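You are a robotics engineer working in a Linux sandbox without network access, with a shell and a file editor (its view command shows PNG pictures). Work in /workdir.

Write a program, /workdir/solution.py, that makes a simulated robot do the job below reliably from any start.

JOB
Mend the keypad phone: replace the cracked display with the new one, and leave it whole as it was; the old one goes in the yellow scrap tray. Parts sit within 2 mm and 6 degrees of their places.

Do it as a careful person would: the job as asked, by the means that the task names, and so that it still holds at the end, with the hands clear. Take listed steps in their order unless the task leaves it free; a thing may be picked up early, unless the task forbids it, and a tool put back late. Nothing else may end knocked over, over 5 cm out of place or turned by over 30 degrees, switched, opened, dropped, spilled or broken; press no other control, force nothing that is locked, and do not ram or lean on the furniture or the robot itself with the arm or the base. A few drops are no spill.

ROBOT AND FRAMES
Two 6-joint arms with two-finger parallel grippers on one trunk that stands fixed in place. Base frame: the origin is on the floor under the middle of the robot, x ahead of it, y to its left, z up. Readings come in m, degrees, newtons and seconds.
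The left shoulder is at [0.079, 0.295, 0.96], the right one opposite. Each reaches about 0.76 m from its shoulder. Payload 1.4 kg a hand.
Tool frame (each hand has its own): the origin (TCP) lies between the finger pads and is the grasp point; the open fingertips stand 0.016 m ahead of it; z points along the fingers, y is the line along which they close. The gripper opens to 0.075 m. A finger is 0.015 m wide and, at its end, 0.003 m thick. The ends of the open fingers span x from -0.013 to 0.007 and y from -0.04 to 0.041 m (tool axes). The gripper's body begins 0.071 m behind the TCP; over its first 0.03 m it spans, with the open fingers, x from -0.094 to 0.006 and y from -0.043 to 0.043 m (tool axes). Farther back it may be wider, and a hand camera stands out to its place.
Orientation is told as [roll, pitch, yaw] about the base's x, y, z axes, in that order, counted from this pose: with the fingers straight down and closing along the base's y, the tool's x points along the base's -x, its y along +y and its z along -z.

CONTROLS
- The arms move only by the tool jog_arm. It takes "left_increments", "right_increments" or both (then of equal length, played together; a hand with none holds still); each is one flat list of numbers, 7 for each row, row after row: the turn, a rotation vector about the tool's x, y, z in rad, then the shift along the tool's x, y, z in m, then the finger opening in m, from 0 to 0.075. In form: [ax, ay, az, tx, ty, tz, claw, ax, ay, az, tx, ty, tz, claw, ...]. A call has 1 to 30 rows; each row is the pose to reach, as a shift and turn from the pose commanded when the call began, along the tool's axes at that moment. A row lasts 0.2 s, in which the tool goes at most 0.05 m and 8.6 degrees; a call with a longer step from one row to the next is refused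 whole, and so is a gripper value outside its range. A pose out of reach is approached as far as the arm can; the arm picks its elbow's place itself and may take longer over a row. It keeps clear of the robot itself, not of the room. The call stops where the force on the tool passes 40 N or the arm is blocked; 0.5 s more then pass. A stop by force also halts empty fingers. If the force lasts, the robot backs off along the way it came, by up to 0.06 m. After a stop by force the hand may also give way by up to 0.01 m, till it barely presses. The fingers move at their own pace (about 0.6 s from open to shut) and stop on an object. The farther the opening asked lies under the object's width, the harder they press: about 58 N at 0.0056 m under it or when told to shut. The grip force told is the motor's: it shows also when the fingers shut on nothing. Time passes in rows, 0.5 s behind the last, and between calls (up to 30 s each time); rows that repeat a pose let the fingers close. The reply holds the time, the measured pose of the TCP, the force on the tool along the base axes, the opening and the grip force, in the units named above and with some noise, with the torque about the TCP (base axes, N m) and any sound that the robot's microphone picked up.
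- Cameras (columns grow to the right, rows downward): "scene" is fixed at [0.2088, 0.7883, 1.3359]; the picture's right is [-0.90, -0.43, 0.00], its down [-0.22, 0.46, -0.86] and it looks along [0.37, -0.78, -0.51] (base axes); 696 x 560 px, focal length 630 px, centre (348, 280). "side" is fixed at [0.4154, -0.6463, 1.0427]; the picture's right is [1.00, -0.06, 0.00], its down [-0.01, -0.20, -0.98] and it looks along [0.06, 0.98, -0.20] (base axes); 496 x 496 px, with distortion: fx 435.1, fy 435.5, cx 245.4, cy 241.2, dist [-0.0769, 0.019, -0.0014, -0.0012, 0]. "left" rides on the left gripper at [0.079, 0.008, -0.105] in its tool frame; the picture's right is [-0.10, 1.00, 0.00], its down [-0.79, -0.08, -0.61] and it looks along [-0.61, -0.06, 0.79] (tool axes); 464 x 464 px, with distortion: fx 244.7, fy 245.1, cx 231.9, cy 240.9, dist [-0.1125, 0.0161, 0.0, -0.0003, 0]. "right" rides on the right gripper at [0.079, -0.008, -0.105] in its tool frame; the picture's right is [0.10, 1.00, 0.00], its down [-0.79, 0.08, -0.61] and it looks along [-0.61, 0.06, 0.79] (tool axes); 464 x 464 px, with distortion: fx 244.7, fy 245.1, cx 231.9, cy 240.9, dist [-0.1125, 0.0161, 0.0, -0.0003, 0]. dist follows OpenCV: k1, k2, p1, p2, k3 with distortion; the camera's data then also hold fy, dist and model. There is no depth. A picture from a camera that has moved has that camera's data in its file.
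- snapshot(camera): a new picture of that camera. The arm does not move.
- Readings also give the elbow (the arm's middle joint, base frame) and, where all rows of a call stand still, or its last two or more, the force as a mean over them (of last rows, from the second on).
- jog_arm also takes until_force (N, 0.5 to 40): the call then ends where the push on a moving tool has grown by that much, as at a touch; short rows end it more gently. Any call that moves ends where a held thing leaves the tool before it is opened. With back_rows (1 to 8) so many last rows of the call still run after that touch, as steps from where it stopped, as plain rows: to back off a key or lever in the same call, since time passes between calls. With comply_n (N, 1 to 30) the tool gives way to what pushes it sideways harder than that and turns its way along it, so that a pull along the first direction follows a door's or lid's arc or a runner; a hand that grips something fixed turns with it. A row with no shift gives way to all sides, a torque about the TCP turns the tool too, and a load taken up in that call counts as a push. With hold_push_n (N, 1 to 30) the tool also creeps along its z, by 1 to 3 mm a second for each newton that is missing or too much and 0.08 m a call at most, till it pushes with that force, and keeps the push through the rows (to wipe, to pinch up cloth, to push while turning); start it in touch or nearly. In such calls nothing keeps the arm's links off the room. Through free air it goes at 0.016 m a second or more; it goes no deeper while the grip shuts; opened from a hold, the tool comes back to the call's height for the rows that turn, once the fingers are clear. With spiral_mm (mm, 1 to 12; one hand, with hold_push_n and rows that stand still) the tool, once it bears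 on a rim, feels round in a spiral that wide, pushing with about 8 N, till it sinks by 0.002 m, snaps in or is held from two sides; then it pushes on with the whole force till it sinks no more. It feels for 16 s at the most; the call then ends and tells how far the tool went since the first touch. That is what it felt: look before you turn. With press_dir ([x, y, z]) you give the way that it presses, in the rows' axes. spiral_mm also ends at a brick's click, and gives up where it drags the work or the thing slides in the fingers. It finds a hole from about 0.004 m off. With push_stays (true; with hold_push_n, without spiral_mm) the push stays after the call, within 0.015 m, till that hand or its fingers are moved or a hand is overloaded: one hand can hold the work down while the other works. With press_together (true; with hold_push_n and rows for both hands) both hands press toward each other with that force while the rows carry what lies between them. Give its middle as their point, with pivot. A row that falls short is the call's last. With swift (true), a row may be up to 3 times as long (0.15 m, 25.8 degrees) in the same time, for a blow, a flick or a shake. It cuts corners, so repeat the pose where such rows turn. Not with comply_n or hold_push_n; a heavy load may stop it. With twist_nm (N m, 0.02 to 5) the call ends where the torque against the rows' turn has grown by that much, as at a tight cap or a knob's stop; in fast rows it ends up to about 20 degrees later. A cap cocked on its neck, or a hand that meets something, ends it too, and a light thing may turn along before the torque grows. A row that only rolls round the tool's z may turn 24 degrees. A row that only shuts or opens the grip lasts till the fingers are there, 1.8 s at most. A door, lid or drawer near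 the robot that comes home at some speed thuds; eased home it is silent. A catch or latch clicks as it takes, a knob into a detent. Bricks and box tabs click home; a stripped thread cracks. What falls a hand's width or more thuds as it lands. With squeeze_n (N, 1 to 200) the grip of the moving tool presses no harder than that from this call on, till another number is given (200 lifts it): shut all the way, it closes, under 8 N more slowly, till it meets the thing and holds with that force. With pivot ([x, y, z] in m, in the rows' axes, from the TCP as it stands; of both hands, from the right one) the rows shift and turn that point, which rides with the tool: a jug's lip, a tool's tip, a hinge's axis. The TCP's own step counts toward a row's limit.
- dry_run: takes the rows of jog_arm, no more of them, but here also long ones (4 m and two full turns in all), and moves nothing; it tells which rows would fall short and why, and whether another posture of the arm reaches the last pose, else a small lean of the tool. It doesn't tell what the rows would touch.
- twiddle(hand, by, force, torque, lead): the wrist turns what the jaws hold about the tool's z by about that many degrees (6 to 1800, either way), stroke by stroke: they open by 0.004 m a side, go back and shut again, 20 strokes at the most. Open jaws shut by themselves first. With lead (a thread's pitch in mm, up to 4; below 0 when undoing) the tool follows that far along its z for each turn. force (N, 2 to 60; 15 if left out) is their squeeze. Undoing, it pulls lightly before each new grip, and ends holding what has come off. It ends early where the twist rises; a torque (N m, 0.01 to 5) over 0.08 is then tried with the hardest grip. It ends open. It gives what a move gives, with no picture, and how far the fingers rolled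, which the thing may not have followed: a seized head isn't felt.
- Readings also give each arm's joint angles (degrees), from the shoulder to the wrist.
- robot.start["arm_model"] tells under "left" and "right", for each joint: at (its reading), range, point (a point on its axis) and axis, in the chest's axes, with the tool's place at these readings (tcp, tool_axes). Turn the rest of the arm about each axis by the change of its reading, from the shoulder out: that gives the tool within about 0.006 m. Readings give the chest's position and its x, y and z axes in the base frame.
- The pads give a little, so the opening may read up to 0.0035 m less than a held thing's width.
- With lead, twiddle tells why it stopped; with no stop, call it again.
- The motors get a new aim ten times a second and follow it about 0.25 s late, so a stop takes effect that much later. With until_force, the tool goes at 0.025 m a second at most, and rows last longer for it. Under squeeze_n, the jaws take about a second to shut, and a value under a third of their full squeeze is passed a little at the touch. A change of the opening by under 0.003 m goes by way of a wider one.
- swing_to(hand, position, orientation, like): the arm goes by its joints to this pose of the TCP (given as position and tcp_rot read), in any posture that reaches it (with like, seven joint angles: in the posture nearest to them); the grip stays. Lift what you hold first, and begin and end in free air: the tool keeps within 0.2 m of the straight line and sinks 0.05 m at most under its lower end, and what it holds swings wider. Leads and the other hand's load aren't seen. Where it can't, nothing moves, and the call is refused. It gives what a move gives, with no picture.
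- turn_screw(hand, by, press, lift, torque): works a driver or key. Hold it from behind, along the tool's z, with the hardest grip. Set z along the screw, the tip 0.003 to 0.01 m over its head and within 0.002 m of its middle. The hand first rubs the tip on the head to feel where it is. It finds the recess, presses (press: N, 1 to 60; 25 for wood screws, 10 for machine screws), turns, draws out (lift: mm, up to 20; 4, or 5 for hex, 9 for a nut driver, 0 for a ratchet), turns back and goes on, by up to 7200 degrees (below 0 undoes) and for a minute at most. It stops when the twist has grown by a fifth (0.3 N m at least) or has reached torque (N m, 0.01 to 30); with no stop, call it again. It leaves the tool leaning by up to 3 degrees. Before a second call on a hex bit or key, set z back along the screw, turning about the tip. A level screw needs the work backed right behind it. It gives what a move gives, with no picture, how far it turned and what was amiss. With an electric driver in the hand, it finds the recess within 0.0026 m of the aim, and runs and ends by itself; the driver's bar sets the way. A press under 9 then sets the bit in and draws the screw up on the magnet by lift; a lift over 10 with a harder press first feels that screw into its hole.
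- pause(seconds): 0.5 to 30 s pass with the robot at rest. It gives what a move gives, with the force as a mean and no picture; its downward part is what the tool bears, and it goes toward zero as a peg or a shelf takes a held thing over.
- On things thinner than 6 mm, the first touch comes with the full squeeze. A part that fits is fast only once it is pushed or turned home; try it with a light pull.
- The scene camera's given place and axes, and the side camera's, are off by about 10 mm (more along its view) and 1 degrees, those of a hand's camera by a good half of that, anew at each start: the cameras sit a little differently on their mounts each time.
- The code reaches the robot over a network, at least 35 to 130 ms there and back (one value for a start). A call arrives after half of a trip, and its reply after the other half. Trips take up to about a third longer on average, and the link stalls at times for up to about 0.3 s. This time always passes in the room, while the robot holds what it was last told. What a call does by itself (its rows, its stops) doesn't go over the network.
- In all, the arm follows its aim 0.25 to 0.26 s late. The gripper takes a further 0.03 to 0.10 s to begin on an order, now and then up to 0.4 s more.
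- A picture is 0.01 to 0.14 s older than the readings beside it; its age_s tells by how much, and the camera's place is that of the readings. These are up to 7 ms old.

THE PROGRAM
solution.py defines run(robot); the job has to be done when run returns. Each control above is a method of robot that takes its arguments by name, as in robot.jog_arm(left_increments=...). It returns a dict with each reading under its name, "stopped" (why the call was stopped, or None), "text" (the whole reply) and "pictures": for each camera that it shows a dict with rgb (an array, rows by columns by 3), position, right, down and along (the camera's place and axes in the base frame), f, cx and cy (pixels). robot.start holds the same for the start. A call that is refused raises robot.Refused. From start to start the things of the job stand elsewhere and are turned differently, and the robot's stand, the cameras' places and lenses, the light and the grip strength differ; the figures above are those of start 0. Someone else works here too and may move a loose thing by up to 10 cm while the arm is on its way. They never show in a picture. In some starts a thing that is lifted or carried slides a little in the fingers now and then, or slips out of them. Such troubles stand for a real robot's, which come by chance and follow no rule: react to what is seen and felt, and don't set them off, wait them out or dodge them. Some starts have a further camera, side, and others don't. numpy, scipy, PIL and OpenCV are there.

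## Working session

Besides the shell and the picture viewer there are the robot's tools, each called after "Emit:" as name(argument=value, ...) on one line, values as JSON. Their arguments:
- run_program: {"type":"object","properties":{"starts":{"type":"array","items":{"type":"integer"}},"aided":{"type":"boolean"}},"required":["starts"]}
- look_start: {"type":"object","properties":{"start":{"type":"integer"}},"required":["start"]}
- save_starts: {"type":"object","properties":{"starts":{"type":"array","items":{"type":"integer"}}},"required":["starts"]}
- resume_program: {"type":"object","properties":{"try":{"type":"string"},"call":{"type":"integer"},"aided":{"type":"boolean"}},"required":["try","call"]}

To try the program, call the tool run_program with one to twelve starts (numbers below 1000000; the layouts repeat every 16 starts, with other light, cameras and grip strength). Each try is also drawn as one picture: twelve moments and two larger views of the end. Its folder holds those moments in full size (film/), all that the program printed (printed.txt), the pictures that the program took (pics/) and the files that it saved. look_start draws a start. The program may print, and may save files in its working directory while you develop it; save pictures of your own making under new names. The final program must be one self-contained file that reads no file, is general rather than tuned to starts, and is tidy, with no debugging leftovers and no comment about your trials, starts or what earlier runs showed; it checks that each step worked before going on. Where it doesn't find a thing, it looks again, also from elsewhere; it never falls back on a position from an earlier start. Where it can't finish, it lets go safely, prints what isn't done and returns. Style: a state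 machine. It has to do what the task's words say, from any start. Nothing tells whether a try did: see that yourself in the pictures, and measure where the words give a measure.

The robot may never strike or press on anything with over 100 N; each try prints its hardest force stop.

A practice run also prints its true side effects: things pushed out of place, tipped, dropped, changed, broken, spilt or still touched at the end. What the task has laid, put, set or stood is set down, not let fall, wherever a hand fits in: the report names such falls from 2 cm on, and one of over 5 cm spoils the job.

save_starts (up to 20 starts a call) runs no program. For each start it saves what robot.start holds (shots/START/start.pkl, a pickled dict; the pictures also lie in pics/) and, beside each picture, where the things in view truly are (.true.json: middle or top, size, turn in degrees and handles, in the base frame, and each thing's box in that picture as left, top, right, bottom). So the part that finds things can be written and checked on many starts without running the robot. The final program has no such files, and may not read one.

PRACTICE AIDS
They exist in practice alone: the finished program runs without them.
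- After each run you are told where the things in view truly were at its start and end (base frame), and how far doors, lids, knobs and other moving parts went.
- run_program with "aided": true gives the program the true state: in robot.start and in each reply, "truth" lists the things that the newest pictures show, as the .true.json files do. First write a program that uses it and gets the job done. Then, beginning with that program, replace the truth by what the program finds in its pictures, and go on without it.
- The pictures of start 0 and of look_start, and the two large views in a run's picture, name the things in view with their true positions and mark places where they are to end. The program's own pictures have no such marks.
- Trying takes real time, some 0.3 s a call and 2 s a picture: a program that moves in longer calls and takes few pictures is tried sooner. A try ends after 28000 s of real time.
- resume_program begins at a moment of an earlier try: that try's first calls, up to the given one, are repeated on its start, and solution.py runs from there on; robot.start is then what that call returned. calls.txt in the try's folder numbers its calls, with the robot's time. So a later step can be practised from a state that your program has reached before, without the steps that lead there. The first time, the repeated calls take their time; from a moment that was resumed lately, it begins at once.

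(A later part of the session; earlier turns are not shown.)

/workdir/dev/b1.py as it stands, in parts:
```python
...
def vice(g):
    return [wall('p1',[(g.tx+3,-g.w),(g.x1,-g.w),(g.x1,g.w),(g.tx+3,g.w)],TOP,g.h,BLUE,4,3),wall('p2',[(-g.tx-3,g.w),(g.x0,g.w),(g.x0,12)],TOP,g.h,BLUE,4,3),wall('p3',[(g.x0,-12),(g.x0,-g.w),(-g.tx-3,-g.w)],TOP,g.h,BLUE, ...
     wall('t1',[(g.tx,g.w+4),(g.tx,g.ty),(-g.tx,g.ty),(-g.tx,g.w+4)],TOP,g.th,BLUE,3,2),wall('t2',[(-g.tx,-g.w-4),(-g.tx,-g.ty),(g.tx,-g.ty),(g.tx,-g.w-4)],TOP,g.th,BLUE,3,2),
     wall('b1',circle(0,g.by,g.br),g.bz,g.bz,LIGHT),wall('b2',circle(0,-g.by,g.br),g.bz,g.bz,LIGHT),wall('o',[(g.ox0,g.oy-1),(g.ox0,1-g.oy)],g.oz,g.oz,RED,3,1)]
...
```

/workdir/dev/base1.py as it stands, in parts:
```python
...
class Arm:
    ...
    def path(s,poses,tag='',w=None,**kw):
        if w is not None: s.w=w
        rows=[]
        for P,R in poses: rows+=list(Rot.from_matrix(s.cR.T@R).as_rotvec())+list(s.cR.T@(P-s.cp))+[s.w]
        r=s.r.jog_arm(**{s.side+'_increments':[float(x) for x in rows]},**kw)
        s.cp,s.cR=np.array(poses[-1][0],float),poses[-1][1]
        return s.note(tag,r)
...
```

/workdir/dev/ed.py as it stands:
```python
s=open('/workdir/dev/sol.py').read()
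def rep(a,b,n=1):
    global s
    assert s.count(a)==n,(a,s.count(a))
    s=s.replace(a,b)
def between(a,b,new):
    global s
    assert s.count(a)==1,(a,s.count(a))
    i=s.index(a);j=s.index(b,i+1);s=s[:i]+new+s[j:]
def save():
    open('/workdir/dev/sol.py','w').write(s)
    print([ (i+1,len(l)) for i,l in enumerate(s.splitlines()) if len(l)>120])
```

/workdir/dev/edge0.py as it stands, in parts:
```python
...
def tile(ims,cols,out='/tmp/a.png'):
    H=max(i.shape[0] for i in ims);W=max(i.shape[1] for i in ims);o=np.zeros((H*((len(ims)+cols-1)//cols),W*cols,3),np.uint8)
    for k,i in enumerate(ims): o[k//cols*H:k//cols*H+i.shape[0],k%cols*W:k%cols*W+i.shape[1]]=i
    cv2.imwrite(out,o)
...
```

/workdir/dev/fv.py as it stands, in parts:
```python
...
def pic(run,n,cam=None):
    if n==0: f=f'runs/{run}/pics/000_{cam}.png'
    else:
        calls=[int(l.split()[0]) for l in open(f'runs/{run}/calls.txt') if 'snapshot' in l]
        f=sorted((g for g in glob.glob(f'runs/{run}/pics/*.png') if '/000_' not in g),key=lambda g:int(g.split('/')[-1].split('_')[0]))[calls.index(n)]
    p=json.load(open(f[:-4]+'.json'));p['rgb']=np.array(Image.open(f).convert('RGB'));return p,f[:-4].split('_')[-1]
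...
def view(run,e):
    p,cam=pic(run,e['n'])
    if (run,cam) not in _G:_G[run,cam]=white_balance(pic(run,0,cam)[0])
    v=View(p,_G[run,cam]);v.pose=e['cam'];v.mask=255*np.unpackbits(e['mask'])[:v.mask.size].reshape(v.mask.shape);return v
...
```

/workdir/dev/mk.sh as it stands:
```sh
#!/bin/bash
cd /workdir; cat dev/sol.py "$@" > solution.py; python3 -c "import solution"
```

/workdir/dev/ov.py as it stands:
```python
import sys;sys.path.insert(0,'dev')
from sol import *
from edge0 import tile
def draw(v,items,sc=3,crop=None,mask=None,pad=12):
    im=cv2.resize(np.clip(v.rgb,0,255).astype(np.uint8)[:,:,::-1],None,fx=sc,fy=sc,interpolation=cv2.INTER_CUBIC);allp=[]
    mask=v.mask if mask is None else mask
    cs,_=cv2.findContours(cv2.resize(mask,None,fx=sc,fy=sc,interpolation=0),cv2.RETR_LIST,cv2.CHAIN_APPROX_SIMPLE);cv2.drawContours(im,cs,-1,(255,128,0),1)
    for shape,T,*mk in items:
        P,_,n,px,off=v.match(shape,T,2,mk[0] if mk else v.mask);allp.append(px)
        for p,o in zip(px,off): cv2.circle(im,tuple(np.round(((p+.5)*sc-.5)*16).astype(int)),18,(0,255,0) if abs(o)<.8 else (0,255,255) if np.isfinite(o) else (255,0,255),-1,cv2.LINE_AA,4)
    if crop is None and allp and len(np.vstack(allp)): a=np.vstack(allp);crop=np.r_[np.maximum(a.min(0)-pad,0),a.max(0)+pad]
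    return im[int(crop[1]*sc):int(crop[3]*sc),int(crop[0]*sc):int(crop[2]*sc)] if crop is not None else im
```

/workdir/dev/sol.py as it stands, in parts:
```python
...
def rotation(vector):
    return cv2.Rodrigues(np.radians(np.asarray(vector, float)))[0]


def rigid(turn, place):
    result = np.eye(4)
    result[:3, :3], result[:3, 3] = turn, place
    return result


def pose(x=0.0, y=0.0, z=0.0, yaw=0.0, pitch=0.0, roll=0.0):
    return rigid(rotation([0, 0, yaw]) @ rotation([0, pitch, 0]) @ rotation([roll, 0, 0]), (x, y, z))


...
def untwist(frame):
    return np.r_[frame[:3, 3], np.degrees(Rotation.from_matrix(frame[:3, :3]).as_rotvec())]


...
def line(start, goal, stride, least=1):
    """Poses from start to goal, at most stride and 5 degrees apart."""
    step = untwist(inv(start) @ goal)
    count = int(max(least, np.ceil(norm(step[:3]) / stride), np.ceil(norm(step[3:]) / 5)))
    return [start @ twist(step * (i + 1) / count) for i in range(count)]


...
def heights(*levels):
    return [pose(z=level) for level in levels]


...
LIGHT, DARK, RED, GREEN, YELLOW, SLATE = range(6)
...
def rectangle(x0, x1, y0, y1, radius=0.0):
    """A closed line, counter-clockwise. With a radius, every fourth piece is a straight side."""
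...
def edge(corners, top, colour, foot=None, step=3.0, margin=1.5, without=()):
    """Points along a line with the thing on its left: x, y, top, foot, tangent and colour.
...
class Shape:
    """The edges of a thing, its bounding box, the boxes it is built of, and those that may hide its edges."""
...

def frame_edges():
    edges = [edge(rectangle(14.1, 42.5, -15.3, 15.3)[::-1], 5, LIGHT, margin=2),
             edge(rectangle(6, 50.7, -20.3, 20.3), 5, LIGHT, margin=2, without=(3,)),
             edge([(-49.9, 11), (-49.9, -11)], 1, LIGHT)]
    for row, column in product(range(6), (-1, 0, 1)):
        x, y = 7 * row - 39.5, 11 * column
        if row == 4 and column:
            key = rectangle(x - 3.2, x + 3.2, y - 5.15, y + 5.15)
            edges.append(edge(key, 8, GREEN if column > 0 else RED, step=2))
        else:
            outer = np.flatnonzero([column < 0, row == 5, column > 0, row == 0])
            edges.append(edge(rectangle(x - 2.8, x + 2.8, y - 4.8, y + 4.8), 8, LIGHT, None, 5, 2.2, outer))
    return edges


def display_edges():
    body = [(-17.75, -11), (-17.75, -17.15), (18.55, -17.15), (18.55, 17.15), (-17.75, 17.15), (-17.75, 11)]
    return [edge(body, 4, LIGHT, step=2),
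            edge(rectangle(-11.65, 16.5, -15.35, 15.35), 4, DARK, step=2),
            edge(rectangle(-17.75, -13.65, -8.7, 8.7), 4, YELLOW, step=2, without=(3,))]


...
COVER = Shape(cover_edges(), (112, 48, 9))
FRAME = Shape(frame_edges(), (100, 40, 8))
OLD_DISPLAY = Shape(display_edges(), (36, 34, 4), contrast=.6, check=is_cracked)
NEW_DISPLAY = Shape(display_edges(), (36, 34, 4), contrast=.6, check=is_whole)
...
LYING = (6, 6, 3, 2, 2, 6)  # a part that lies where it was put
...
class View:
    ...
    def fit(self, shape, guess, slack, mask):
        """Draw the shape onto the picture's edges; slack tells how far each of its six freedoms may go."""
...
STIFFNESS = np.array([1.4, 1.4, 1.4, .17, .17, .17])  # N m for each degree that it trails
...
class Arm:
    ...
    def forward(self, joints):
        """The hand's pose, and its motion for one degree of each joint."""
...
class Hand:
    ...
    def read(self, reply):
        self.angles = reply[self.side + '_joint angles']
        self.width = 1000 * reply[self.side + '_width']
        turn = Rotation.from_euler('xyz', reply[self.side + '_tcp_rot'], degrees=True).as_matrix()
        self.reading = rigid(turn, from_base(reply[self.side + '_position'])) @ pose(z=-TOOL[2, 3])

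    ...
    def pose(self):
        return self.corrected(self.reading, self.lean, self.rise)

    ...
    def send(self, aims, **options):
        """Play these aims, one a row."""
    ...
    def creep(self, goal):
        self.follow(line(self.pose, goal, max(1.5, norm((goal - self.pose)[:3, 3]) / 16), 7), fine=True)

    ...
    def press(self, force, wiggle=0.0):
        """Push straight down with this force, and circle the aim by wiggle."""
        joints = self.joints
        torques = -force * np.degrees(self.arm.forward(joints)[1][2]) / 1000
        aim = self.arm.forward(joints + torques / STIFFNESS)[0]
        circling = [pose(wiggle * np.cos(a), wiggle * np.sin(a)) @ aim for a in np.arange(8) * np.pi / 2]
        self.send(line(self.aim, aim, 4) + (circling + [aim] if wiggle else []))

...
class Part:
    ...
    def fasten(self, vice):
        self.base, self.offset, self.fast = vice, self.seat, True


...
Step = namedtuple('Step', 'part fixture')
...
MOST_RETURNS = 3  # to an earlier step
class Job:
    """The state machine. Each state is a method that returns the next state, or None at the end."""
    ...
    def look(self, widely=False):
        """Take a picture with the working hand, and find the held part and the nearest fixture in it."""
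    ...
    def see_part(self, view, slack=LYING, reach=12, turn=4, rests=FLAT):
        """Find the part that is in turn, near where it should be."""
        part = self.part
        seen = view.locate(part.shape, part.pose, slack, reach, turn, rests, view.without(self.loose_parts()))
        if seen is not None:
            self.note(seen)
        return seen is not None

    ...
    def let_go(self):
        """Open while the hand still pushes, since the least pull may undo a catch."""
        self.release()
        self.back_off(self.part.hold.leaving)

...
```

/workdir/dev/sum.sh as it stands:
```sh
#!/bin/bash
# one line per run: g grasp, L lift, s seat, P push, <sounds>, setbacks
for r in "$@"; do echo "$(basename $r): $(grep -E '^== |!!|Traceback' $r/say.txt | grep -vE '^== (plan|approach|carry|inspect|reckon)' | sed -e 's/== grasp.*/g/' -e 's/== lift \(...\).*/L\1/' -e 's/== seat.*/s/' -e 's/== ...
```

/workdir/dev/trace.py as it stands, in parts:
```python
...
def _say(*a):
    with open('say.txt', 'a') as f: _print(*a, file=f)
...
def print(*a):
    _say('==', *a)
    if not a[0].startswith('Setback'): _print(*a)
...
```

```bash
cd /workdir; python3 - <<'EOF'
import sys; sys.path.insert(0,'dev')
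sys.argv=['x']
from fv import *
ims=[]
for run,ns in (('047_start167',(41,43,44)),('047_start171',(98,100,101))):
    for n in ns:
        im=np.ascontiguousarray(pic(run,n)[0]['rgb'][...,::-1])
        if im.shape[1]==464: im=cv2.resize(im[40:300,100:360],(464,464))
        else: im=cv2.resize(im[200:500,100:400],(464,464))
        cv2.putText(im,run[-3:]+' '+str(n),(4,18),0,.6,(0,0,255),2);ims.append(im)
tile(ims,3)
EOF
```

```text
(no output)
```

View /tmp/a.png

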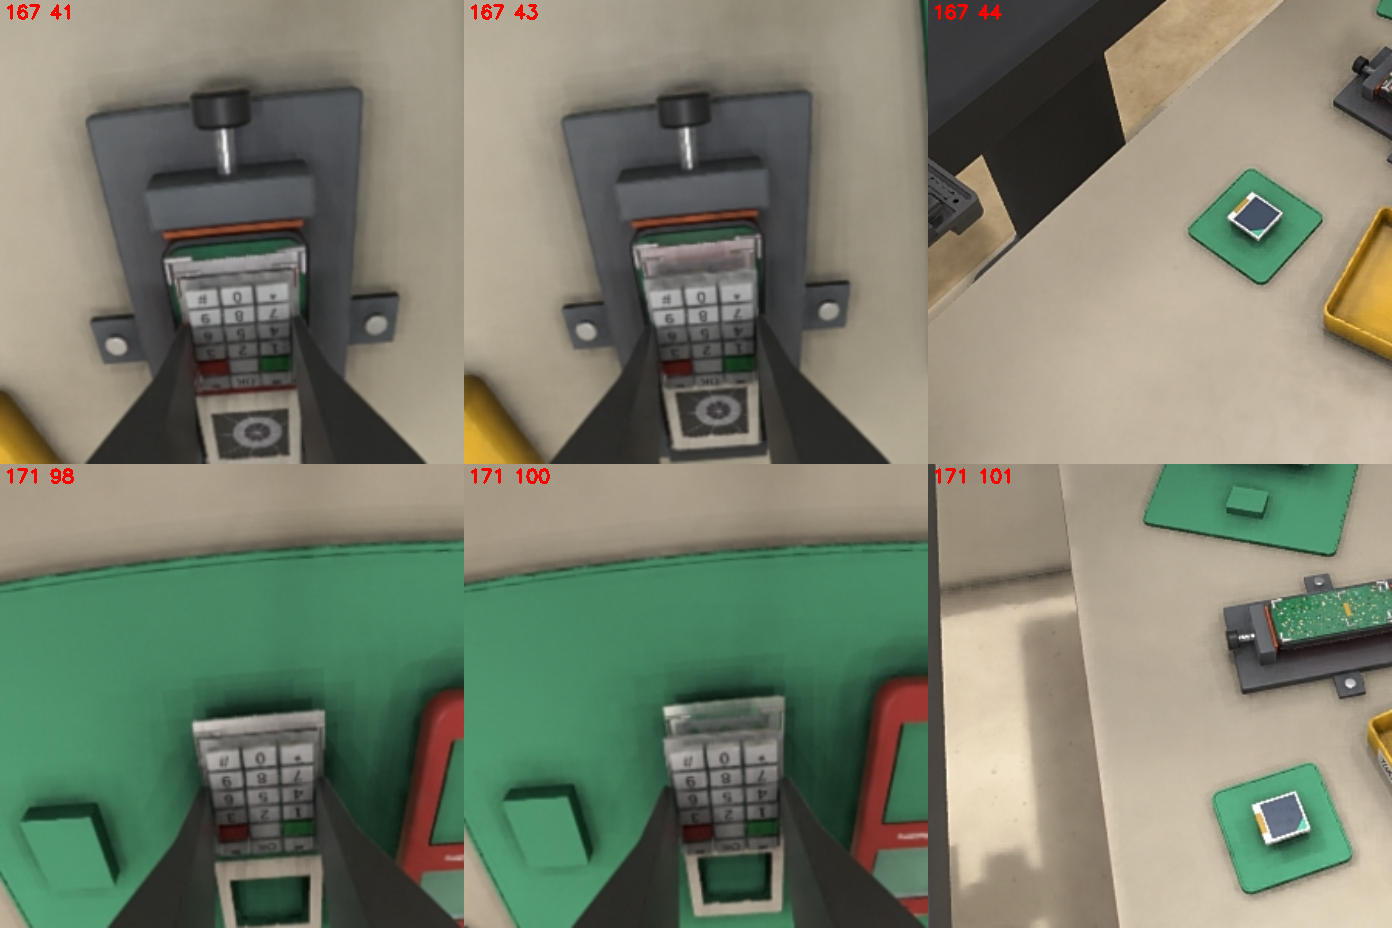

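```bash
cd /workdir; cat dev/drop.py; dev/sum.sh runs/03* runs/04[0-5]* 2>/dev/null > /tmp/all.txt; wc -l /tmp/all.txt; for p in Lcov Ldis Lcra Lnew; do echo "$p lifts $(grep -v '^039\|^040\|^041\|^042' /tmp/all.txt | grep -o $p | wc -l) lost $(grep -v '^039\|^040\|^041\|^042' /tmp/all.txt| grep -oE "$p( <pop>)?( s| d| P)* \{(LOST|the [a-z ]* left)" | wc -l)"; done; grep -oE "^[0-9]+_start[0-9]+|Ldis( <pop>)?( s| d| P)* \{(LOST|the [a-z ]* left)[^|]*" /tmp/all.txt | grep -B1 Ldis | grep -v '^--' | cut -c1-200 | paste - - | head -40; grep -l "emulated" runs/*/solution.py | cut -d/ -f2 | cut -d_ -f1 | uniq -c
```

```text
# ======== dev: emulated slips
_rng = np.random.default_rng()
_ARM, _DONE = [False], set()
DROP_P, NEAR_PHONE = 0.5, True
_c2 = Link.call
def _c3(self, name, **k):
    key = next((a for a in k if a.endswith('_increments')), None)
    if name == 'jog_arm' and _ARM[0] and len(k[key]) >= 7 * 6:
        _ARM[0] = False
        rows = np.reshape(k[key], (-1, 7)).copy(); n = len(rows); i = int(_rng.integers(0, n))
        if NEAR_PHONE: i = int(_rng.integers(0, 3)) if len(_J[0].steps) > 3 else max(0, n - 1 - int(_rng.integers(1, 5)))
        rows = np.r_[rows, rows[[-1] * 6]][:i + 6]
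        rows[i:i + 2, 6] += .02
        k[key] = rows.ravel().tolist()
        r = dict(_c2(self, name, **k)); r['stopped'] = 'emulated slip, left the tool'
        _say('== DROP row', i, 'of', n)
        return r
    return _c2(self, name, **k)
Link.call = _c3
_carry = Job.carry
def _k(self):
    if len(self.steps) not in _DONE:
        _DONE.add(len(self.steps)); _ARM[0] = _rng.random() < DROP_P
    try: return _carry(self)
    finally: _ARM[0] = False
Job.carry = _k
122 /tmp/all.txt
Lcov lifts 249 lost 0
Ldis lifts 256 lost 11
Lcra lifts 143 lost 0
Lnew lifts 134 lost 3
032_start44	Ldis {LOST} SEARCH {FOUND  phone [-10, 77, 3, -2, -5, 4]} g g {LOST} SEARCH {FOUND  phone [-13, 70, 5, -2, -4, 4]} g g g END {Not done: the display frame is not put in its place on the ribbed mat.} {N
034_start60	Ldis <pop> {LOST} SEARCH {FOUND  ribbed [61, -108, 1, 0, 0, 3]} g Ldis d 
034_start62	Ldis {LOST} SEARCH {FOUND  phone [0, 0, 35, 0, 1, 0]} g Ldis d 
034_start66	Ldis {LOST} SEARCH {FOUND  ribbed [-2, 6, 13, -1, 1, 1]} g Ldis s P <snap> 
035_start75	Ldis <pop> {LOST} SEARCH {FOUND  ribbed [86, -118, 3, 4, -1, 22]} g Ldis d 
035_start76	Ldis <pop> {LOST} SEARCH {FOUND  phone [-12, 52, 7, -15, -1, -2]} {ALT} g Ldis d 
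037_start104	Ldis {LOST} SEARCH {FOUND  ribbed [-2, 3, 11, 0, 0, 1]} g Ldis s P <snap> 
038_start111	Ldis <pop> {LOST} SEARCH {FOUND  phone [26, 83, 3, -12, 0, 7]} g Ldis d 
038_start116	Ldis {LOST} SEARCH {FOUND  ribbed [-7, 6, 12, -2, 0, 0]} g Ldis s P g Ldis s P <snap> 
038_start121	Ldis {LOST} SEARCH {FOUND  phone [-3, 0, 38, 0, 1, 0]} g Ldis d 
045_start174	Ldis {LOST} SEARCH {FOUND  ribbed [-7, -88, 14, 12, -12, -18]} g Ldis s P {the display frame catches on its way down.} s P {the display frame catches on its way down.} s P {the display frame catches o
     12 030
      6 031
      8 032
      8 033
      4 044
```

```bash
cd /workdir; f(){ grep -v "swing\|back_off\|travel\|VICE reach\|MAT reach\|nudge" | sed -e 's/  */ /g' -e 's/\[ /[/g' -e 's/ lag \[[^]]*\]//' -e 's/ t [0-9.]* / /' -e 's/ rise .*//' -e 's/ grip \[.*//' -e 's/ el [0-9]*//' | cut -c1-110; }; head -3 runs/045_start153/say.txt | cut -c1-140; grep -n "advance display frame" runs/045_start153/say.txt; awk '/== advance display frame/{n++} n>=2' runs/045_start153/say.txt | f | grep "held\|seat error\|!!\|press\|== \(lift\|push\|insp\)\|push_home.creep" | head -90
```

```text
      0 fingers reach 24 OK 92/92 x8 d [ 7.4  3.  -8.7 -0.3 -0.5  0. ] 4.7
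      0 fingers reach 24 OK 92/92 x8 d [ 4.  -2.1  3.1  0.8 -0.3 -0.6] 3.0
== survey cover
174:== advance display frame
457:== advance display frame
835:== advance display frame
242 l relax.press [406. 412.1 14.5 -0.1 -3.1 13.3] F [1.6, -0.1, -0.7] w 65.9
== lift cover
 held [-0.8 0. 3.9 0.2 -3.7 -0.3]
 held [-0.9 0. 3.9 0.2 -3.7 -0.2]
 seat error [0.4 -0.4 11.3 -0.1 -0.5 0.1]
== push_home cover
 seat error [0.4 -0.4 11.3 -0.1 -0.5 0.1]
251 l push_home.creep [490.5 152.7 42.4 0.1 -4.4 -1.8] err [1.6 -0. 5.5] F [-0.7, 0.4, 2.1] w 47.1
252 l push_home.press [489.5 153.3 39.8 0.3 -4.1 -1.9] F [-0.5, 0.1, 6.8] w 47.1
 seat error [0.5 0.5 2.9 0. -0.4 -0. ]
253 l push_home.press [489.1 153.3 39.4 0.4 -3.9 -1.9] F [-2.5, 1.4, 8.0] w 47.1
 seat error [0.1 0.5 2.5 0.1 -0.2 -0. ]
 !! 254 jog_arm ['heard: pop'] None
254 l push_home.press [488.8 152.9 38.8 0.4 -4.1 -2. ] F [-0.1, -0.2, 12.3] w 47.1
 seat error [-0.2 0.1 1.9 0.1 -0.4 -0.1]
 !! 255 jog_arm ['heard: snap'] None
255 l push_home.press [489. 152.3 39.4 0.3 -4.1 -2. ] F [-2.2, 0.5, 7.6] w 47.1
 held [-0.9 0. 3.9 0.2 -5.9 -0.3]
 seat error [0. 0. 3. -0.1 1.6 0.1]
== inspect cover
 seat error [0.4 -0.9 0.8 0.2 0.9 -0.2]
270 l relax.press [489.1 152.8 41.2 -0.4 -3.6 -2.4] F [-0.7, -0.3, -0.9] w 66.0
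== lift cover
 held [0.2 -0. 4.2 0. -4.7 -0.8]
 held [0.2 -0. 4.3 -0. -4.7 -0.8]
 seat error [1.1 0.1 11.3 -0.3 -0.6 0. ]
== push_home cover
 seat error [1.1 0.1 11.3 -0.3 -0.6 0. ]
278 l push_home.creep [490.5 151.8 42.4 -0.2 -5. -2.3] err [0.3 -0.4 5.1] F [1.6, -0.2, 3.2] w 47.2
279 l push_home.press [489.8 152.6 39.9 -0.2 -5.1 -2.3] F [-1.8, 0.4, 5.3] w 47.2
 seat error [-0.3 0.4 2.6 -0.1 -0.4 0.1]
 !! 280 jog_arm ['heard: pop'] None
280 l push_home.press [490.1 152.8 39.4 -0.2 -5.2 -2.2] F [0.3, 0.4, 9.0] w 47.2
 seat error [-0. 0.6 2.1 -0.1 -0.5 0.2]
 !! 281 jog_arm ['heard: snap'] None
281 l push_home.press [490. 153.3 38.9 -0.2 -5.2 -2.1] F [-2.4, 1.3, 12.0] w 47.2
 seat error [-0.1 1.1 1.6 -0.1 -0.5 0.3]
282 l push_home.press [490.3 152.9 39.9 -0.3 -5.3 -2.2] F [-1.4, 0.5, 4.3] w 47.2
 held [0.2 -0.1 4.2 -0. -7. -0.6]
 seat error [-0.2 -0.2 3.2 -0.1 1.4 0. ]
== inspect cover
 seat error [-0.1 -0.5 0.7 0.1 1.3 0.1]
299 l relax.press [489.9 153.8 39.4 -0.2 -2.3 -1.9] F [-2.8, 0.6, -0.7] w 65.9
== lift cover
 held [0.9 -0. 3.8 -0.2 -4. -0. ]
 held [0.5 0. 4.3 -0.3 -3.8 -0.1]
 seat error [1.7 -0.2 10. -0.1 -0.6 0. ]
 held [0.6 0. 4.2 -0.5 -3.8 -0.1]
 seat error [-0.6 -0.1 12.1 -0.1 -0.4 0.1]
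== push_home cover
 seat error [-0.6 -0.1 12.1 -0.1 -0.4 0.1]
310 l push_home.creep [492. 151.6 42.6 -0.6 -4.3 -1.9] err [1.2 -0.7 5.4] F [-1.5, 0.2, 2.9] w 47.5
311 l push_home.press [492. 152.4 41.7 -0.4 -4.2 -1.8] F [1.5, -0.6, 5.5] w 47.5
 seat error [1.2 0.1 4.5 0.1 -0.4 0. ]
 held [0.8 -0.1 4. -0.2 -4.2 0. ]
 seat error [1.1 -0.3 4.7 -0. -0.2 -0.1]
== inspect cover
 seat error [1.9 0.3 2.4 -0. 2.1 -0.3]
326 l relax.press [491.2 152.8 42.8 -0.7 -2. -2.1] F [-4.7, 1.4, 0.6] w 65.7
== lift cover
 held [0.8 -0. 6.2 -0.4 -5.1 -0.6]
 held [0.7 -0. 6.2 -0.6 -5.3 -0.5]
 seat error [2.1 0.9 13.1 0.5 -0.3 0.3]
 held [0.8 -0.1 6.2 -0.6 -5.1 -0.5]
 seat error [-0.3 0.4 12.2 -0.3 -0.5 -0.2]
== push_home cover
 seat error [-0.3 0.4 12.2 -0.3 -0.5 -0.2]
337 l push_home.creep [492.1 151.8 44.4 -0.7 -5.4 -2.2] err [1.2 -0.1 5.3] F [-2.9, 1.8, 2.6] w 47.1
 !! 338 jog_arm ['heard: pop'] None
338 l push_home.press [491.1 152.7 42.5 -0.8 -5.4 -2. ] F [-3.2, 0.9, 5.4] w 47.1
 seat error [0.2 0.7 3.3 -0.2 -0.3 0.1]
 held [0.7 -0.1 6.5 -0.8 -6.9 -0.4]
 seat error [0. -0.3 3.5 0.3 1.4 0. ]
== inspect cover
 seat error [-0.2 -0.4 0.6 0. 1.1 -0.2]
353 l relax.press [488.3 152.6 39.8 0.2 -3.5 -2.1] F [-1.2, -0.1, -0.2] w 65.5
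== lift cover
 held [-1. 0. 2.7 -0. -4.1 -0.5]
 held [-1. 0. 2.7 -0. -4. -0.4]
362 l touch_down.press [409.8 415. 13.9 -0.1 -4.8 12.8] F [-0.2, -0.3, 4.0] w 47.5
363 l relax.press [410. 414.7 14.4 -0.1 -4.8 12.8] F [0.8, 1.4, 0.4] w 47.5
== inspect cover
378 l relax.press [506.8 152.2 36.8 0.1 -8.4 -1.9] F [-7.4, 1.9, 0.5] w 52.6
392 l relax.press [508.6 153.2 39.8 0.1 -8.6 -1.6] F [1.4, 0.6, -0.4] w 52.7
 !! 393 jog_arm ['heard: snap'] None
== lift display frame
 !! 395 jog_arm ['heard: pop'] None
 held [18.8 -0. 2.5 -0.4 -8.9 0.3]
 held [18.8 0. 2.7 -0.4 -9.2 0.3]
 seat error [0.7 -0.1 6.4 -0.2 0.2 -0.2]
```

```bash
cd /workdir; cat > dev/wig.py <<'EOF'


# ======== dev: compare ways of pushing home
_rng = np.random.default_rng()
_sv = Job.survey
def _s2(self):
    r = _sv(self)
    self.steps[:] = [Step(self.cover, self.vice)] * 11
    self.returns = MOST_RETURNS
    return r
Job.survey = _s2
def _rk(self):
    self.link.snaps = self.link.pops = 0
    return self.carry
Job.reckon = _rk
def _press(hand, force, wiggle=0.0, yaw=0.0, n=8):
    joints = hand.joints
    torques = -force * np.degrees(hand.arm.forward(joints)[1][2]) / 1000
    aim = hand.arm.forward(joints + torques / STIFFNESS)[0]
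    c = [rigid(rotation([0, 0, yaw * (-1) ** (k // 2 + k // 4)]) @ aim[:3, :3], aim[:3, 3] + (wiggle * np.cos(k * np.pi / 2), wiggle * np.sin(k * np.pi / 2), 0)) for k in range(n)]
    hand.send(line(hand.aim, aim, 4) + (c + [aim] if wiggle else []))
def _ph(self):
    hand, part = self.hand, self.part
    off = _rng.uniform(-1, 1, 3) * (1.5, 1.5, 1.0)
    hand.creep(self.vice.pose @ part.seat @ pose(off[0], off[1], 0, off[2]) @ inv(part.offset))
    hand.press(6, 2)
    st = lambda: f'{self.link.snaps}/{self.link.pops}'
    log = [st()]; way = '-'; e0 = untwist(inv(self.vice.pose @ part.seat) @ part.pose)
    if self.link.snaps <= self.link.pops:
        way = str(_rng.choice(['A', 'B', 'C', 'D']))
        seq = {'A': [(9, 2, 0), (12, 2, 0), (6, 0, 0)], 'B': [(4, 6, 0), (6, 9, 0), (7, 0, 0)],
               'C': [(4, 3, 1.5), (6, 4, 2.5), (7, 0, 0)], 'D': [(2, 5, 1.5), (4, 6, 2), (7, 2, 0)]}[way]
        for a in seq:
            _press(hand, *a); log.append(st())
            if self.link.snaps > self.link.pops: break
    self.let_go(); log.append('open ' + st())
    _say('== RESULT', way, off.round(1), e0.round(1), *log)
    self.look(widely=True)
    ok = self.see_part(self.look()[0], LYING, 20, 15, heights(0, -5))
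    self.steps.pop(0); self.tries = 0; self.misses = []
    if self.link.snaps > self.link.pops: part.fasten(self.vice)
    return self.plan if self.steps else self.finish
Job.push_home = _ph
EOF
dev/mk.sh dev/trace.py dev/wig.py
```

```text
(no output)
```

Emit:
run_program(starts=[153,88,110,74,32,79])

```text
start 153: the program ran to its end; ended at 498 s after 342 calls; force stops 0; side effects: none; picture: runs/048_start153/film.png
truly, at the start (base frame, m): rubber keypad middle [0.468, 0.15, 0.78], turned -90.0 degrees; new display middle [0.36, 0.006, 0.756], turned -118.0 degrees; red front cover middle [0.49, 0.15, 0.777], turned -90.0 degrees; cracked display middle [0.516, 0.15, 0.777], turned -90.0 degrees; yellow scrap tray top [0.574, -0.079, 0.744], turned -105.0 degrees; green spares mat middle [0.36, 0.006, 0.747], turned -118.0 degrees; green ribbed mat middle [0.429, 0.339, 0.749], turned -75.0 degrees; yellow scrap tray middle [0.574, -0.079, 0.754], turned -105.0 degrees
truly, at the end (base frame, m): rubber keypad middle [0.468, 0.15, 0.78], turned -90.0 degrees; new display middle [0.36, 0.006, 0.756], turned -118.0 degrees; steel display frame middle [0.49, 0.15, 0.777], turned -90.0 degrees; red front cover middle [0.49, 0.15, 0.777], turned -90.0 degrees; cracked display middle [0.516, 0.15, 0.777], turned -90.0 degrees; yellow scrap tray top [0.574, -0.079, 0.744], turned -105.0 degrees; green ribbed mat middle [0.429, 0.339, 0.749], turned -75.0 degrees; green spares mat middle [0.36, 0.006, 0.747], turned -118.0 degrees; yellow scrap tray middle [0.574, -0.079, 0.754], turned -105.0 degrees

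start 88: the program ran to its end; ended at 370 s after 271 calls; force stops 0; side effects: none; picture: runs/048_start88/film.png
truly, at the start (base frame, m): rubber keypad middle [0.368, 0.2, 0.78], turned -90.0 degrees; new display middle [0.319, 0.058, 0.756], turned -64.0 degrees; steel display frame middle [0.39, 0.2, 0.777], turned -90.0 degrees; red front cover middle [0.39, 0.2, 0.777], turned -90.0 degrees; cracked display middle [0.416, 0.2, 0.777], turned -90.0 degrees; yellow scrap tray top [0.497, -0.021, 0.744], turned -97.0 degrees; green spares mat middle [0.319, 0.058, 0.747], turned -64.0 degrees; yellow scrap tray middle [0.497, -0.021, 0.754], turned -97.0 degrees; green ribbed mat middle [0.453, 0.46, 0.749], turned -104.0 degrees; keypad phone leaflet middle [0.695, 0.285, 0.873], turned -92.0 degrees
truly, at the end (base frame, m): rubber keypad middle [0.368, 0.2, 0.779], turned -90.0 degrees; new display middle [0.319, 0.058, 0.756], turned -64.0 degrees; steel display frame middle [0.39, 0.2, 0.777], turned -90.0 degrees; red front cover middle [0.39, 0.2, 0.777], turned -90.0 degrees; cracked display middle [0.416, 0.2, 0.777], turned -90.0 degrees; yellow scrap tray top [0.497, -0.021, 0.744], turned -97.0 degrees; green ribbed mat middle [0.453, 0.46, 0.749], turned -104.0 degrees; green spares mat middle [0.319, 0.058, 0.747], turned -64.0 degrees; yellow scrap tray middle [0.497, -0.021, 0.754], turned -97.0 degrees; keypad phone leaflet middle [0.695, 0.285, 0.873], turned -92.0 degrees

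start 110: the program ran to its end; ended at 393 s after 297 calls; force stops 0; side effects: none; picture: runs/048_start110/film.png
truly, at the start (base frame, m): rubber keypad middle [0.468, 0.2, 0.78], turned -90.0 degrees; new display middle [0.394, 0.028, 0.756], turned -61.0 degrees; steel display frame middle [0.49, 0.2, 0.777], turned -90.0 degrees; red front cover middle [0.49, 0.2, 0.777], turned -90.0 degrees; cracked display middle [0.516, 0.2, 0.777], turned -90.0 degrees; yellow scrap tray top [0.536, 0.032, 0.744], turned -79.0 degrees; green spares mat middle [0.394, 0.028, 0.747], turned -61.0 degrees; yellow scrap tray middle [0.536, 0.032, 0.754], turned -79.0 degrees; green ribbed mat middle [0.468, 0.439, 0.749], turned -70.0 degrees
truly, at the end (base frame, m): rubber keypad middle [0.468, 0.2, 0.78], turned -90.0 degrees; new display middle [0.394, 0.028, 0.756], turned -61.0 degrees; steel display frame middle [0.49, 0.2, 0.777], turned -90.0 degrees; red front cover middle [0.49, 0.2, 0.779], turned -90.0 degrees; cracked display middle [0.516, 0.2, 0.777], turned -90.0 degrees; yellow scrap tray top [0.536, 0.032, 0.744], turned -79.0 degrees; green ribbed mat middle [0.468, 0.439, 0.749], turned -70.0 degrees; green spares mat middle [0.394, 0.028, 0.747], turned -61.0 degrees

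start 74: the program ran to its end; ended at 485 s after 340 calls; force stops 0; side effects: none; picture: runs/048_start74/film.png
truly, at the start (base frame, m): rubber keypad middle [0.468, 0.15, 0.78], turned -90.0 degrees; new display middle [0.366, -0.017, 0.756], turned -95.0 degrees; steel display frame middle [0.49, 0.15, 0.777], turned -90.0 degrees; red front cover middle [0.49, 0.15, 0.777], turned -90.0 degrees; cracked display middle [0.516, 0.15, 0.777], turned -90.0 degrees; yellow scrap tray top [0.548, -0.028, 0.744], turned -89.0 degrees; green spares mat middle [0.366, -0.017, 0.747], turned -95.0 degrees; green ribbed mat middle [0.467, 0.365, 0.749], turned -114.0 degrees; yellow scrap tray middle [0.548, -0.028, 0.754], turned -89.0 degrees
truly, at the end (base frame, m): rubber keypad middle [0.468, 0.15, 0.78], turned -90.0 degrees; new display middle [0.366, -0.017, 0.756], turned -95.0 degrees; steel display frame middle [0.49, 0.15, 0.777], turned -90.0 degrees; red front cover middle [0.49, 0.15, 0.777], turned -90.0 degrees; cracked display middle [0.516, 0.15, 0.777], turned -90.0 degrees; yellow scrap tray top [0.548, -0.028, 0.744], turned -89.0 degrees; green ribbed mat middle [0.467, 0.365, 0.749], turned -114.0 degrees; green spares mat middle [0.366, -0.017, 0.747], turned -95.0 degrees

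start 32: the program ran to its end; ended at 439 s after 328 calls; force stops 0; side effects: none; picture: runs/048_start32/film.png
truly, at the start (base frame, m): rubber keypad middle [0.518, 0.2, 0.78], turned -90.0 degrees; new display middle [0.448, -0.02, 0.756], turned -63.0 degrees; red front cover middle [0.54, 0.2, 0.777], turned -90.0 degrees; cracked display middle [0.566, 0.2, 0.777], turned -90.0 degrees; yellow scrap tray top [0.586, -0.029, 0.744], turned -81.0 degrees; green spares mat middle [0.448, -0.02, 0.747], turned -63.0 degrees; yellow scrap tray middle [0.586, -0.029, 0.754], turned -81.0 degrees; green ribbed mat middle [0.548, 0.462, 0.749], turned -89.0 degrees
truly, at the end (base frame, m): rubber keypad middle [0.518, 0.2, 0.78], turned -90.0 degrees; new display middle [0.448, -0.02, 0.756], turned -63.0 degrees; steel display frame middle [0.54, 0.2, 0.777], turned -90.0 degrees; red front cover middle [0.54, 0.2, 0.777], turned -90.0 degrees; cracked display middle [0.566, 0.2, 0.777], turned -90.0 degrees; yellow scrap tray top [0.586, -0.029, 0.744], turned -81.0 degrees; green ribbed mat middle [0.548, 0.462, 0.749], turned -89.0 degrees; green spares mat middle [0.448, -0.02, 0.747], turned -63.0 degrees

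start 79: the program ran to its end; ended at 401 s after 299 calls; force stops 0; side effects: none; picture: runs/048_start79/film.png
truly, at the start (base frame, m): rubber keypad middle [0.368, 0.1, 0.78], turned -90.0 degrees; new display middle [0.27, -0.03, 0.756], turned -61.0 degrees; steel display frame middle [0.39, 0.1, 0.777], turned -90.0 degrees; red front cover middle [0.39, 0.1, 0.777], turned -90.0 degrees; cracked display middle [0.416, 0.1, 0.777], turned -90.0 degrees; yellow scrap tray top [0.447, -0.047, 0.744], turned -107.0 degrees; green spares mat middle [0.27, -0.03, 0.747], turned -61.0 degrees; green ribbed mat middle [0.412, 0.331, 0.749], turned -88.0 degrees; yellow scrap tray middle [0.447, -0.047, 0.754], turned -107.0 degrees; keypad phone leaflet middle [0.649, 0.016, 0.873], turned -85.0 degrees
truly, at the end (base frame, m): rubber keypad middle [0.368, 0.1, 0.78], turned -90.0 degrees; new display middle [0.27, -0.03, 0.756], turned -61.0 degrees; steel display frame middle [0.39, 0.1, 0.777], turned -90.0 degrees; red front cover middle [0.39, 0.1, 0.777], turned -90.0 degrees; cracked display middle [0.416, 0.1, 0.777], turned -90.0 degrees; yellow scrap tray top [0.447, -0.047, 0.744], turned -107.0 degrees; green ribbed mat middle [0.412, 0.331, 0.749], turned -88.0 degrees; green spares mat middle [0.27, -0.03, 0.747], turned -61.0 degrees; yellow scrap tray middle [0.447, -0.047, 0.754], turned -107.0 degrees
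```

```bash
cd /workdir; grep -h RESULT runs/048*/say.txt | sed -e 's/  */ /g' -e 's/\[ /[/g' -e 's/== RESULT //' | sort | grep -v "^- .*1/0 open 1/0" | cut -c1-100; grep -h RESULT runs/048*/say.txt | wc -l
```

```text
- [-0. 0.3 0.6] [-0.8 1.3 2.2 -0.1 0.1 0.4] 2/0 open 2/0
- [-0.3 0.3 -0.9] [-0. -1.1 0. -0.2 -0.4 -0.6] 1/0 open 1/1
- [-0.7 1. 0.7] [-0.5 1.3 0.6 -0.3 -0.2 0.4] 1/0 open 1/1
- [-1.3 -1.3 -0.1] [-1.2 -0.3 1.6 -0. -0.3 0.2] 2/0 open 2/0
- [0.8 0.6 -0.8] [-0.4 1.1 1.1 0. -0.1 -0.4] 1/0 open 1/1
- [0.9 -0.6 0.9] [-0.2 0.1 -0.4 0.2 0.1 0.6] 1/0 open 1/1
- [0.9 -0.8 0.7] [-0.6 0.6 0.5 -0.1 0.1 0.3] 1/0 open 1/1
- [1.3 1.2 -1. ] [-0.6 0.5 1.2 0.1 -0. -0.5] 1/0 open 1/1
A [-0.1 0.6 -0.4] [0.3 0.4 2.3 -0.1 -0.5 -0.3] 0/0 0/1 1/1 1/1 open 1/1
A [-0.2 0.5 -0.6] [0.1 0.4 1.1 -0.3 0.1 -0.2] 0/0 0/0 0/0 0/0 open 0/0
A [-0.5 -0.1 0.9] [-0.6 0.6 1.7 0.4 -0.7 0.5] 0/0 1/0 open 1/0
A [0.8 1.2 -0.8] [0.7 1.3 2.2 -0.2 -0.1 -0.5] 0/0 0/1 0/1 1/1 open 1/1
A [0.9 0.1 0.8] [0.3 0.9 3.4 0.1 -0.1 0.5] 0/1 0/1 1/1 1/1 open 1/1
A [1. -0.2 -0. ] [1.2 -0.1 1.5 -0.1 -0.3 -0. ] 0/1 1/1 1/2 2/2 open 2/2
B [-0.3 -0.5 0.3] [0.2 0.6 3. 0.3 -0.5 0.1] 0/0 0/0 0/1 0/1 open 0/1
B [-0.4 0.8 0.4] [0.7 1.1 2.6 -0.3 -0.4 0.3] 0/0 0/0 0/1 0/1 open 0/1
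B [-0.5 -0.6 -0.4] [0.4 0.5 0.6 -0.1 -0.3 -0.2] 0/1 1/1 1/2 2/2 open 2/2
B [-0.5 0.7 0.4] [0.2 0.6 3. 0.2 -0.6 0.3] 0/0 0/0 0/1 0/1 open 0/1
B [0.3 0.7 0. ] [3.7 1.7 3.7 -0. -0.9 0.4] 0/0 0/0 0/0 0/0 open 0/0
B [0.8 1.1 0.6] [0.2 1.1 2.7 -0.1 -0.2 0.3] 0/1 0/1 0/1 0/1 open 0/1
B [1. 0.6 0.8] [1.1 1.4 2.2 0.1 -0.1 0.5] 0/0 0/0 0/1 1/1 open 1/1
C [0.2 -0.2 0.3] [-0.4 1. 1.1 0. -0.1 0.2] 0/0 1/0 open 1/0
C [1. -1.3 -0.3] [-0.1 0.4 2. 0.3 0. -0.1] 0/0 0/0 0/0 1/0 open 1/1
D [-0.3 -0.6 -0.8] [0.1 -0. 0.6 -0. -0.4 -0.5] 0/0 0/1 0/1 1/1 open 1/1
D [-1.2 0.6 -1. ] [-0.5 0.9 0.8 -0.2 -0. -0.3] 0/0 1/0 open 1/0
D [0.5 1.1 0.9] [0.7 0.6 1.1 -0.1 -0.2 0.6] 0/0 0/1 1/1 1/1 open 1/1
D [0.9 0.5 0.9] [-0.9 -0.2 0.8 -0.1 0.5 0.5] 0/0 0/0 0/0 0/0 open 0/0
D [1.1 1.3 -0.1] [0.8 1. 1.4 0. -0.3 0.1] 0/0 0/1 0/1 1/1 open 1/1
D [1.5 0.6 0.6] [0.5 1.4 0.8 -0.1 0.2 0.4] 0/0 0/0 1/0 open 1/0
66
```

```bash
cd /workdir; cat dev/fv.py; sed -n 1,40p dev/t3.py
```

```text
"""overlay logged fits: fv.py RUN call[:NAME] ..."""
import sys,pickle,json,glob;sys.path.insert(0,'dev')
from ov import *
import sol
sol.DISPLAY=Shape(display_edges(),(36,34,4),contrast=.6)
from PIL import Image
np.set_printoptions(precision=1,suppress=True,linewidth=200)
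def pic(run,n,cam=None):
    if n==0: f=f'runs/{run}/pics/000_{cam}.png'
    else:
        calls=[int(l.split()[0]) for l in open(f'runs/{run}/calls.txt') if 'snapshot' in l]
        f=sorted((g for g in glob.glob(f'runs/{run}/pics/*.png') if '/000_' not in g),key=lambda g:int(g.split('/')[-1].split('_')[0]))[calls.index(n)]
    p=json.load(open(f[:-4]+'.json'));p['rgb']=np.array(Image.open(f).convert('RGB'));return p,f[:-4].split('_')[-1]
_G={}
def view(run,e):
    p,cam=pic(run,e['n'])
    if (run,cam) not in _G:_G[run,cam]=white_balance(pic(run,0,cam)[0])
    v=View(p,_G[run,cam]);v.pose=e['cam'];v.mask=255*np.unpackbits(e['mask'])[:v.mask.size].reshape(v.mask.shape);return v
def log(run): return pickle.load(open(f'runs/{run}/log.pkl','rb'))
if __name__=='__main__':
    run=sys.argv[1];L=log(run);ims=[]
    for a in sys.argv[2:]:
        n,*nm=a.split(':');es=[e for e in L if e['kind']=='fit' and e['n']==int(n) and (e['name']==nm[0] if nm else e['name'] in('COVER','FRAME','DISPLAY','OLD_DISPLAY','NEW_DISPLAY','DISPLAY_BACK'))]
        e=es[-1];v=view(run,e);sh=getattr(sol,e['name']);big=sh.radius>40
        im=draw(v,[(sh,e['pose'])],2 if sh.radius>70 else 3 if big else 5,pad=18).copy();cv2.putText(im,f"{n} {e['matched']}/{e['shown']}",(4,18),0,.6,(0,0,255),2);ims.append(im)
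    tile(ims,3)
"""offline: what the planner chooses in each layout"""
from t1 import *
for i in (range(16) if len(sys.argv)<2 else map(int,sys.argv[1:])):
    J=Job(Fake(i));T=truths(i);t=time.time()
    for f,n in zip(J.fixtures,NAMES):f.pose=tp(T[n])
    for p in(J.cover,J.frame,J.old):p.fasten(J.vice)
    J.new.put(J.spares,J.spares.pose@pose(z=14));o=[]
    J.use=lambda h:setattr(J,'hand',h)
    while J.steps:
        J.tries=0
        s=J.plan()
        if s!=J.approach: o.append('FAIL');break
        tag='!'*(len(J.margins)-2)+('A' if J.part.hold is not J.part.holds[0] else '')
        tilt=np.degrees(np.arccos(J.grip[2,2]))
        J.part.base,J.part.offset,J.part.fast=J.hand,inv(J.grip),False;G=J.goal()
        tag+=f'{J.hand.side[0]}{tilt:.0f}'+('T' if J.grip[0,0]<0 else '')+(f'>{G[:2,3].round()}{yaw_of(G):.0f}' if J.stopover is not None else f'/{np.degrees(np.arccos((G@J.grip)[2,2])):.0f}' if J.steps[0].fixture is J.tray else '')
        o.append(tag);J.part.put(J.nearest_fixture(G),G)
        if J.stopover is None:J.steps.pop(0)
        if len(o)>12:break
    print(i,*[f.pose[:2,3].round() for f in J.fixtures],*o,round(time.time()-t,1))
```

```bash
cd /workdir; python3 - <<'EOF'
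import sys; sys.path.insert(0,'dev')
from ed import *
between('def frame_edges():','def display_edges():','''def frame_edges():
    return [edge(rectangle(14.1, 42.5, -15.3, 15.3)[::-1], 5, LIGHT, margin=2),
            edge(rectangle(6, 50.7, -20.3, 20.3), 5, LIGHT, margin=2, without=(3,)),
            edge([(-49.9, 11), (-49.9, -11)], 1, LIGHT)]


def key_edges(middle=0.0, top=7.0):
    edges = []
    for row, column in product(range(6), (-1, 0, 1)):
        x, y = middle + 7 * row - 17.5, 11 * column
        if row == 4 and column:
            key = rectangle(x - 3.2, x + 3.2, y - 5.15, y + 5.15)
            edges.append(edge(key, top, GREEN if column > 0 else RED, step=2))
        else:
            outer = np.flatnonzero([column < 0, row == 5, column > 0, row == 0])
            edges.append(edge(rectangle(x - 2.8, x + 2.8, y - 4.8, y + 4.8), top, LIGHT, None, 5, 2.2, outer))
    return edges


''')
rep('''FRAME = Shape(frame_edges(), (100, 40, 8))
''','''KEYPAD = Shape(key_edges(), (46, 36, 7))
POCKET = pose(-22, 0, 1)  # where the keypad lies on the display frame, held by its weight alone
FRAME = Shape(frame_edges() + key_edges(-22, 8), (100, 40, 8))
BARE_FRAME = Shape(frame_edges() + [edge(rectangle(-40, -4, -20.1, 20.1), 1, LIGHT, step=4, without=(1, 3))], (100, 40, 5))
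''')
save()
EOF
cat > dev/kr.py <<'EOF'
"""offline: separate fits of the frame and the keypad"""
from fv import *
import os
BF=Shape(frame_edges(),(100,40,5))
rows=[]
for d in sorted(sum([glob.glob(f'runs/{a}*') for a in sys.argv[1:]],[])):
    run=d[5:]
    if not os.path.exists(d+'/log.pkl'): continue
    say=open(d+'/say.txt').read()
    for e in log(run):
        if e['kind']=='fit' and e['name']=='FRAME' and e['ok'] and f"{e['n']} FRAME reach 25 OK" in say:
            v=view(run,e);P=e['pose']
            sl=(4,4,.01,.01,.01,4)
            b=v.fit(BF,P,(4,4,2,2,2,4),v.mask)
            k=v.fit(KEYPAD,P@POCKET,(4,4,2,2,2,4),v.mask)
            b2=v.fit(BF,P,sl,v.mask);k2=v.fit(KEYPAD,P@POCKET,sl,v.mask)
            rows.append((run,e['n'],e['matched']/e['shown'],b.matched/b.shown,k.matched/k.shown,untwist(inv(b.pose@POCKET)@k.pose),untwist(inv(b2.pose@POCKET)@k2.pose)))
R=np.array([r[2:5] for r in rows]);D=np.array([r[5] for r in rows]);E=np.array([r[6] for r in rows])
np.set_printoptions(precision=2)
print(len(rows),'ratios pct 0,2,10,50',np.percentile(R,[0,2,10,50],axis=0).T)
print('free',D.mean(0),D.std(0),'\nplane',E.mean(0),E.std(0))
for r in sorted(rows,key=lambda r:-np.abs(r[6]).max())[:8]+sorted(rows,key=lambda r:r[2])[:8]: print(r[0],r[1],np.array(r[2:5]),r[5].round(1),r[6][[0,1,5]].round(1))
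EOF
python3 dev/kr.py 035 036 037 038 043 045
```

```text
[(261, 123)]
204 ratios pct 0,2,10,50 [[0.8  0.96 0.98 1.  ]
 [0.74 0.95 0.96 1.  ]
 [0.92 0.94 0.98 1.  ]]
free [0.03 0.03 0.18 0.12 0.25 0.02] [0.11 0.11 0.47 0.22 0.38 0.22] 
plane [ 0.03  0.02 -0.    0.    0.    0.  ] [0.05 0.09 0.   0.   0.   0.17]
045_start174 127 [0.8  0.96 0.94] [-0.2 -0.3  1.   0.4 -0.4 -2.1] [-0.  -0.1 -1.6]
038_start116 245 [1. 1. 1.] [ 0.  -0.3 -0.   0.3 -0.1  0.8] [ 0.  -0.3  0.7]
038_start116 214 [1.   1.   0.99] [ 0.1 -0.  -0.1  0.1 -0.1  0.6] [ 0.  -0.2  0.5]
037_start104 127 [1. 1. 1.] [-0.   0.   0.7 -0.1  0.4 -0.4] [ 0.   0.  -0.4]
045_start153 71 [1. 1. 1.] [-0.1 -0.2  0.2  0.2 -0.   0.4] [ 0.  -0.2  0.3]
043_start165 471 [0.99 0.99 1.  ] [-0.1  0.  -0.   0.6  0.2  0.5] [-0.  -0.1  0.3]
036_start87 140 [0.96 0.93 1.  ] [-0.1  0.1  0.5  0.   0.4  0.3] [0.  0.  0.3]
035_start76 125 [1. 1. 1.] [ 0.2  0.   0.7 -0.4  1.1  0.2] [ 0.1 -0.   0.3]
045_start174 127 [0.8  0.96 0.94] [-0.2 -0.3  1.   0.4 -0.4 -2.1] [-0.  -0.1 -1.6]
043_start165 46 [0.91 0.74 1.  ] [-0.1 -0.   0.3  0.6  0.6  0.1] [ 0.1  0.  -0.1]
038_start121 52 [0.92 0.9  1.  ] [ 0.3  0.3 -1.4 -0.7 -0.5 -0.1] [-0.1  0.1  0.1]
043_start120 47 [0.96 1.   0.92] [ 0.  -0.   0.9  0.2  0.8  0.1] [ 0.1 -0.   0.1]
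043_start120 62 [0.96 1.   0.92] [ 0.  -0.1  0.9  0.3  0.8  0.1] [ 0.1 -0.1  0.1]
036_start87 140 [0.96 0.93 1.  ] [-0.1  0.1  0.5  0.   0.4  0.3] [0.  0.  0.3]
043_start120 33 [0.96 1.   0.92] [ 0.  -0.2  1.  -0.   0.7 -0.1] [ 0.1 -0.1 -0. ]
038_start128 86 [0.97 0.96 0.97] [ 0.1  0.1 -0.3 -0.1 -0.3 -0.1] [-0.   0.1 -0.1]
```

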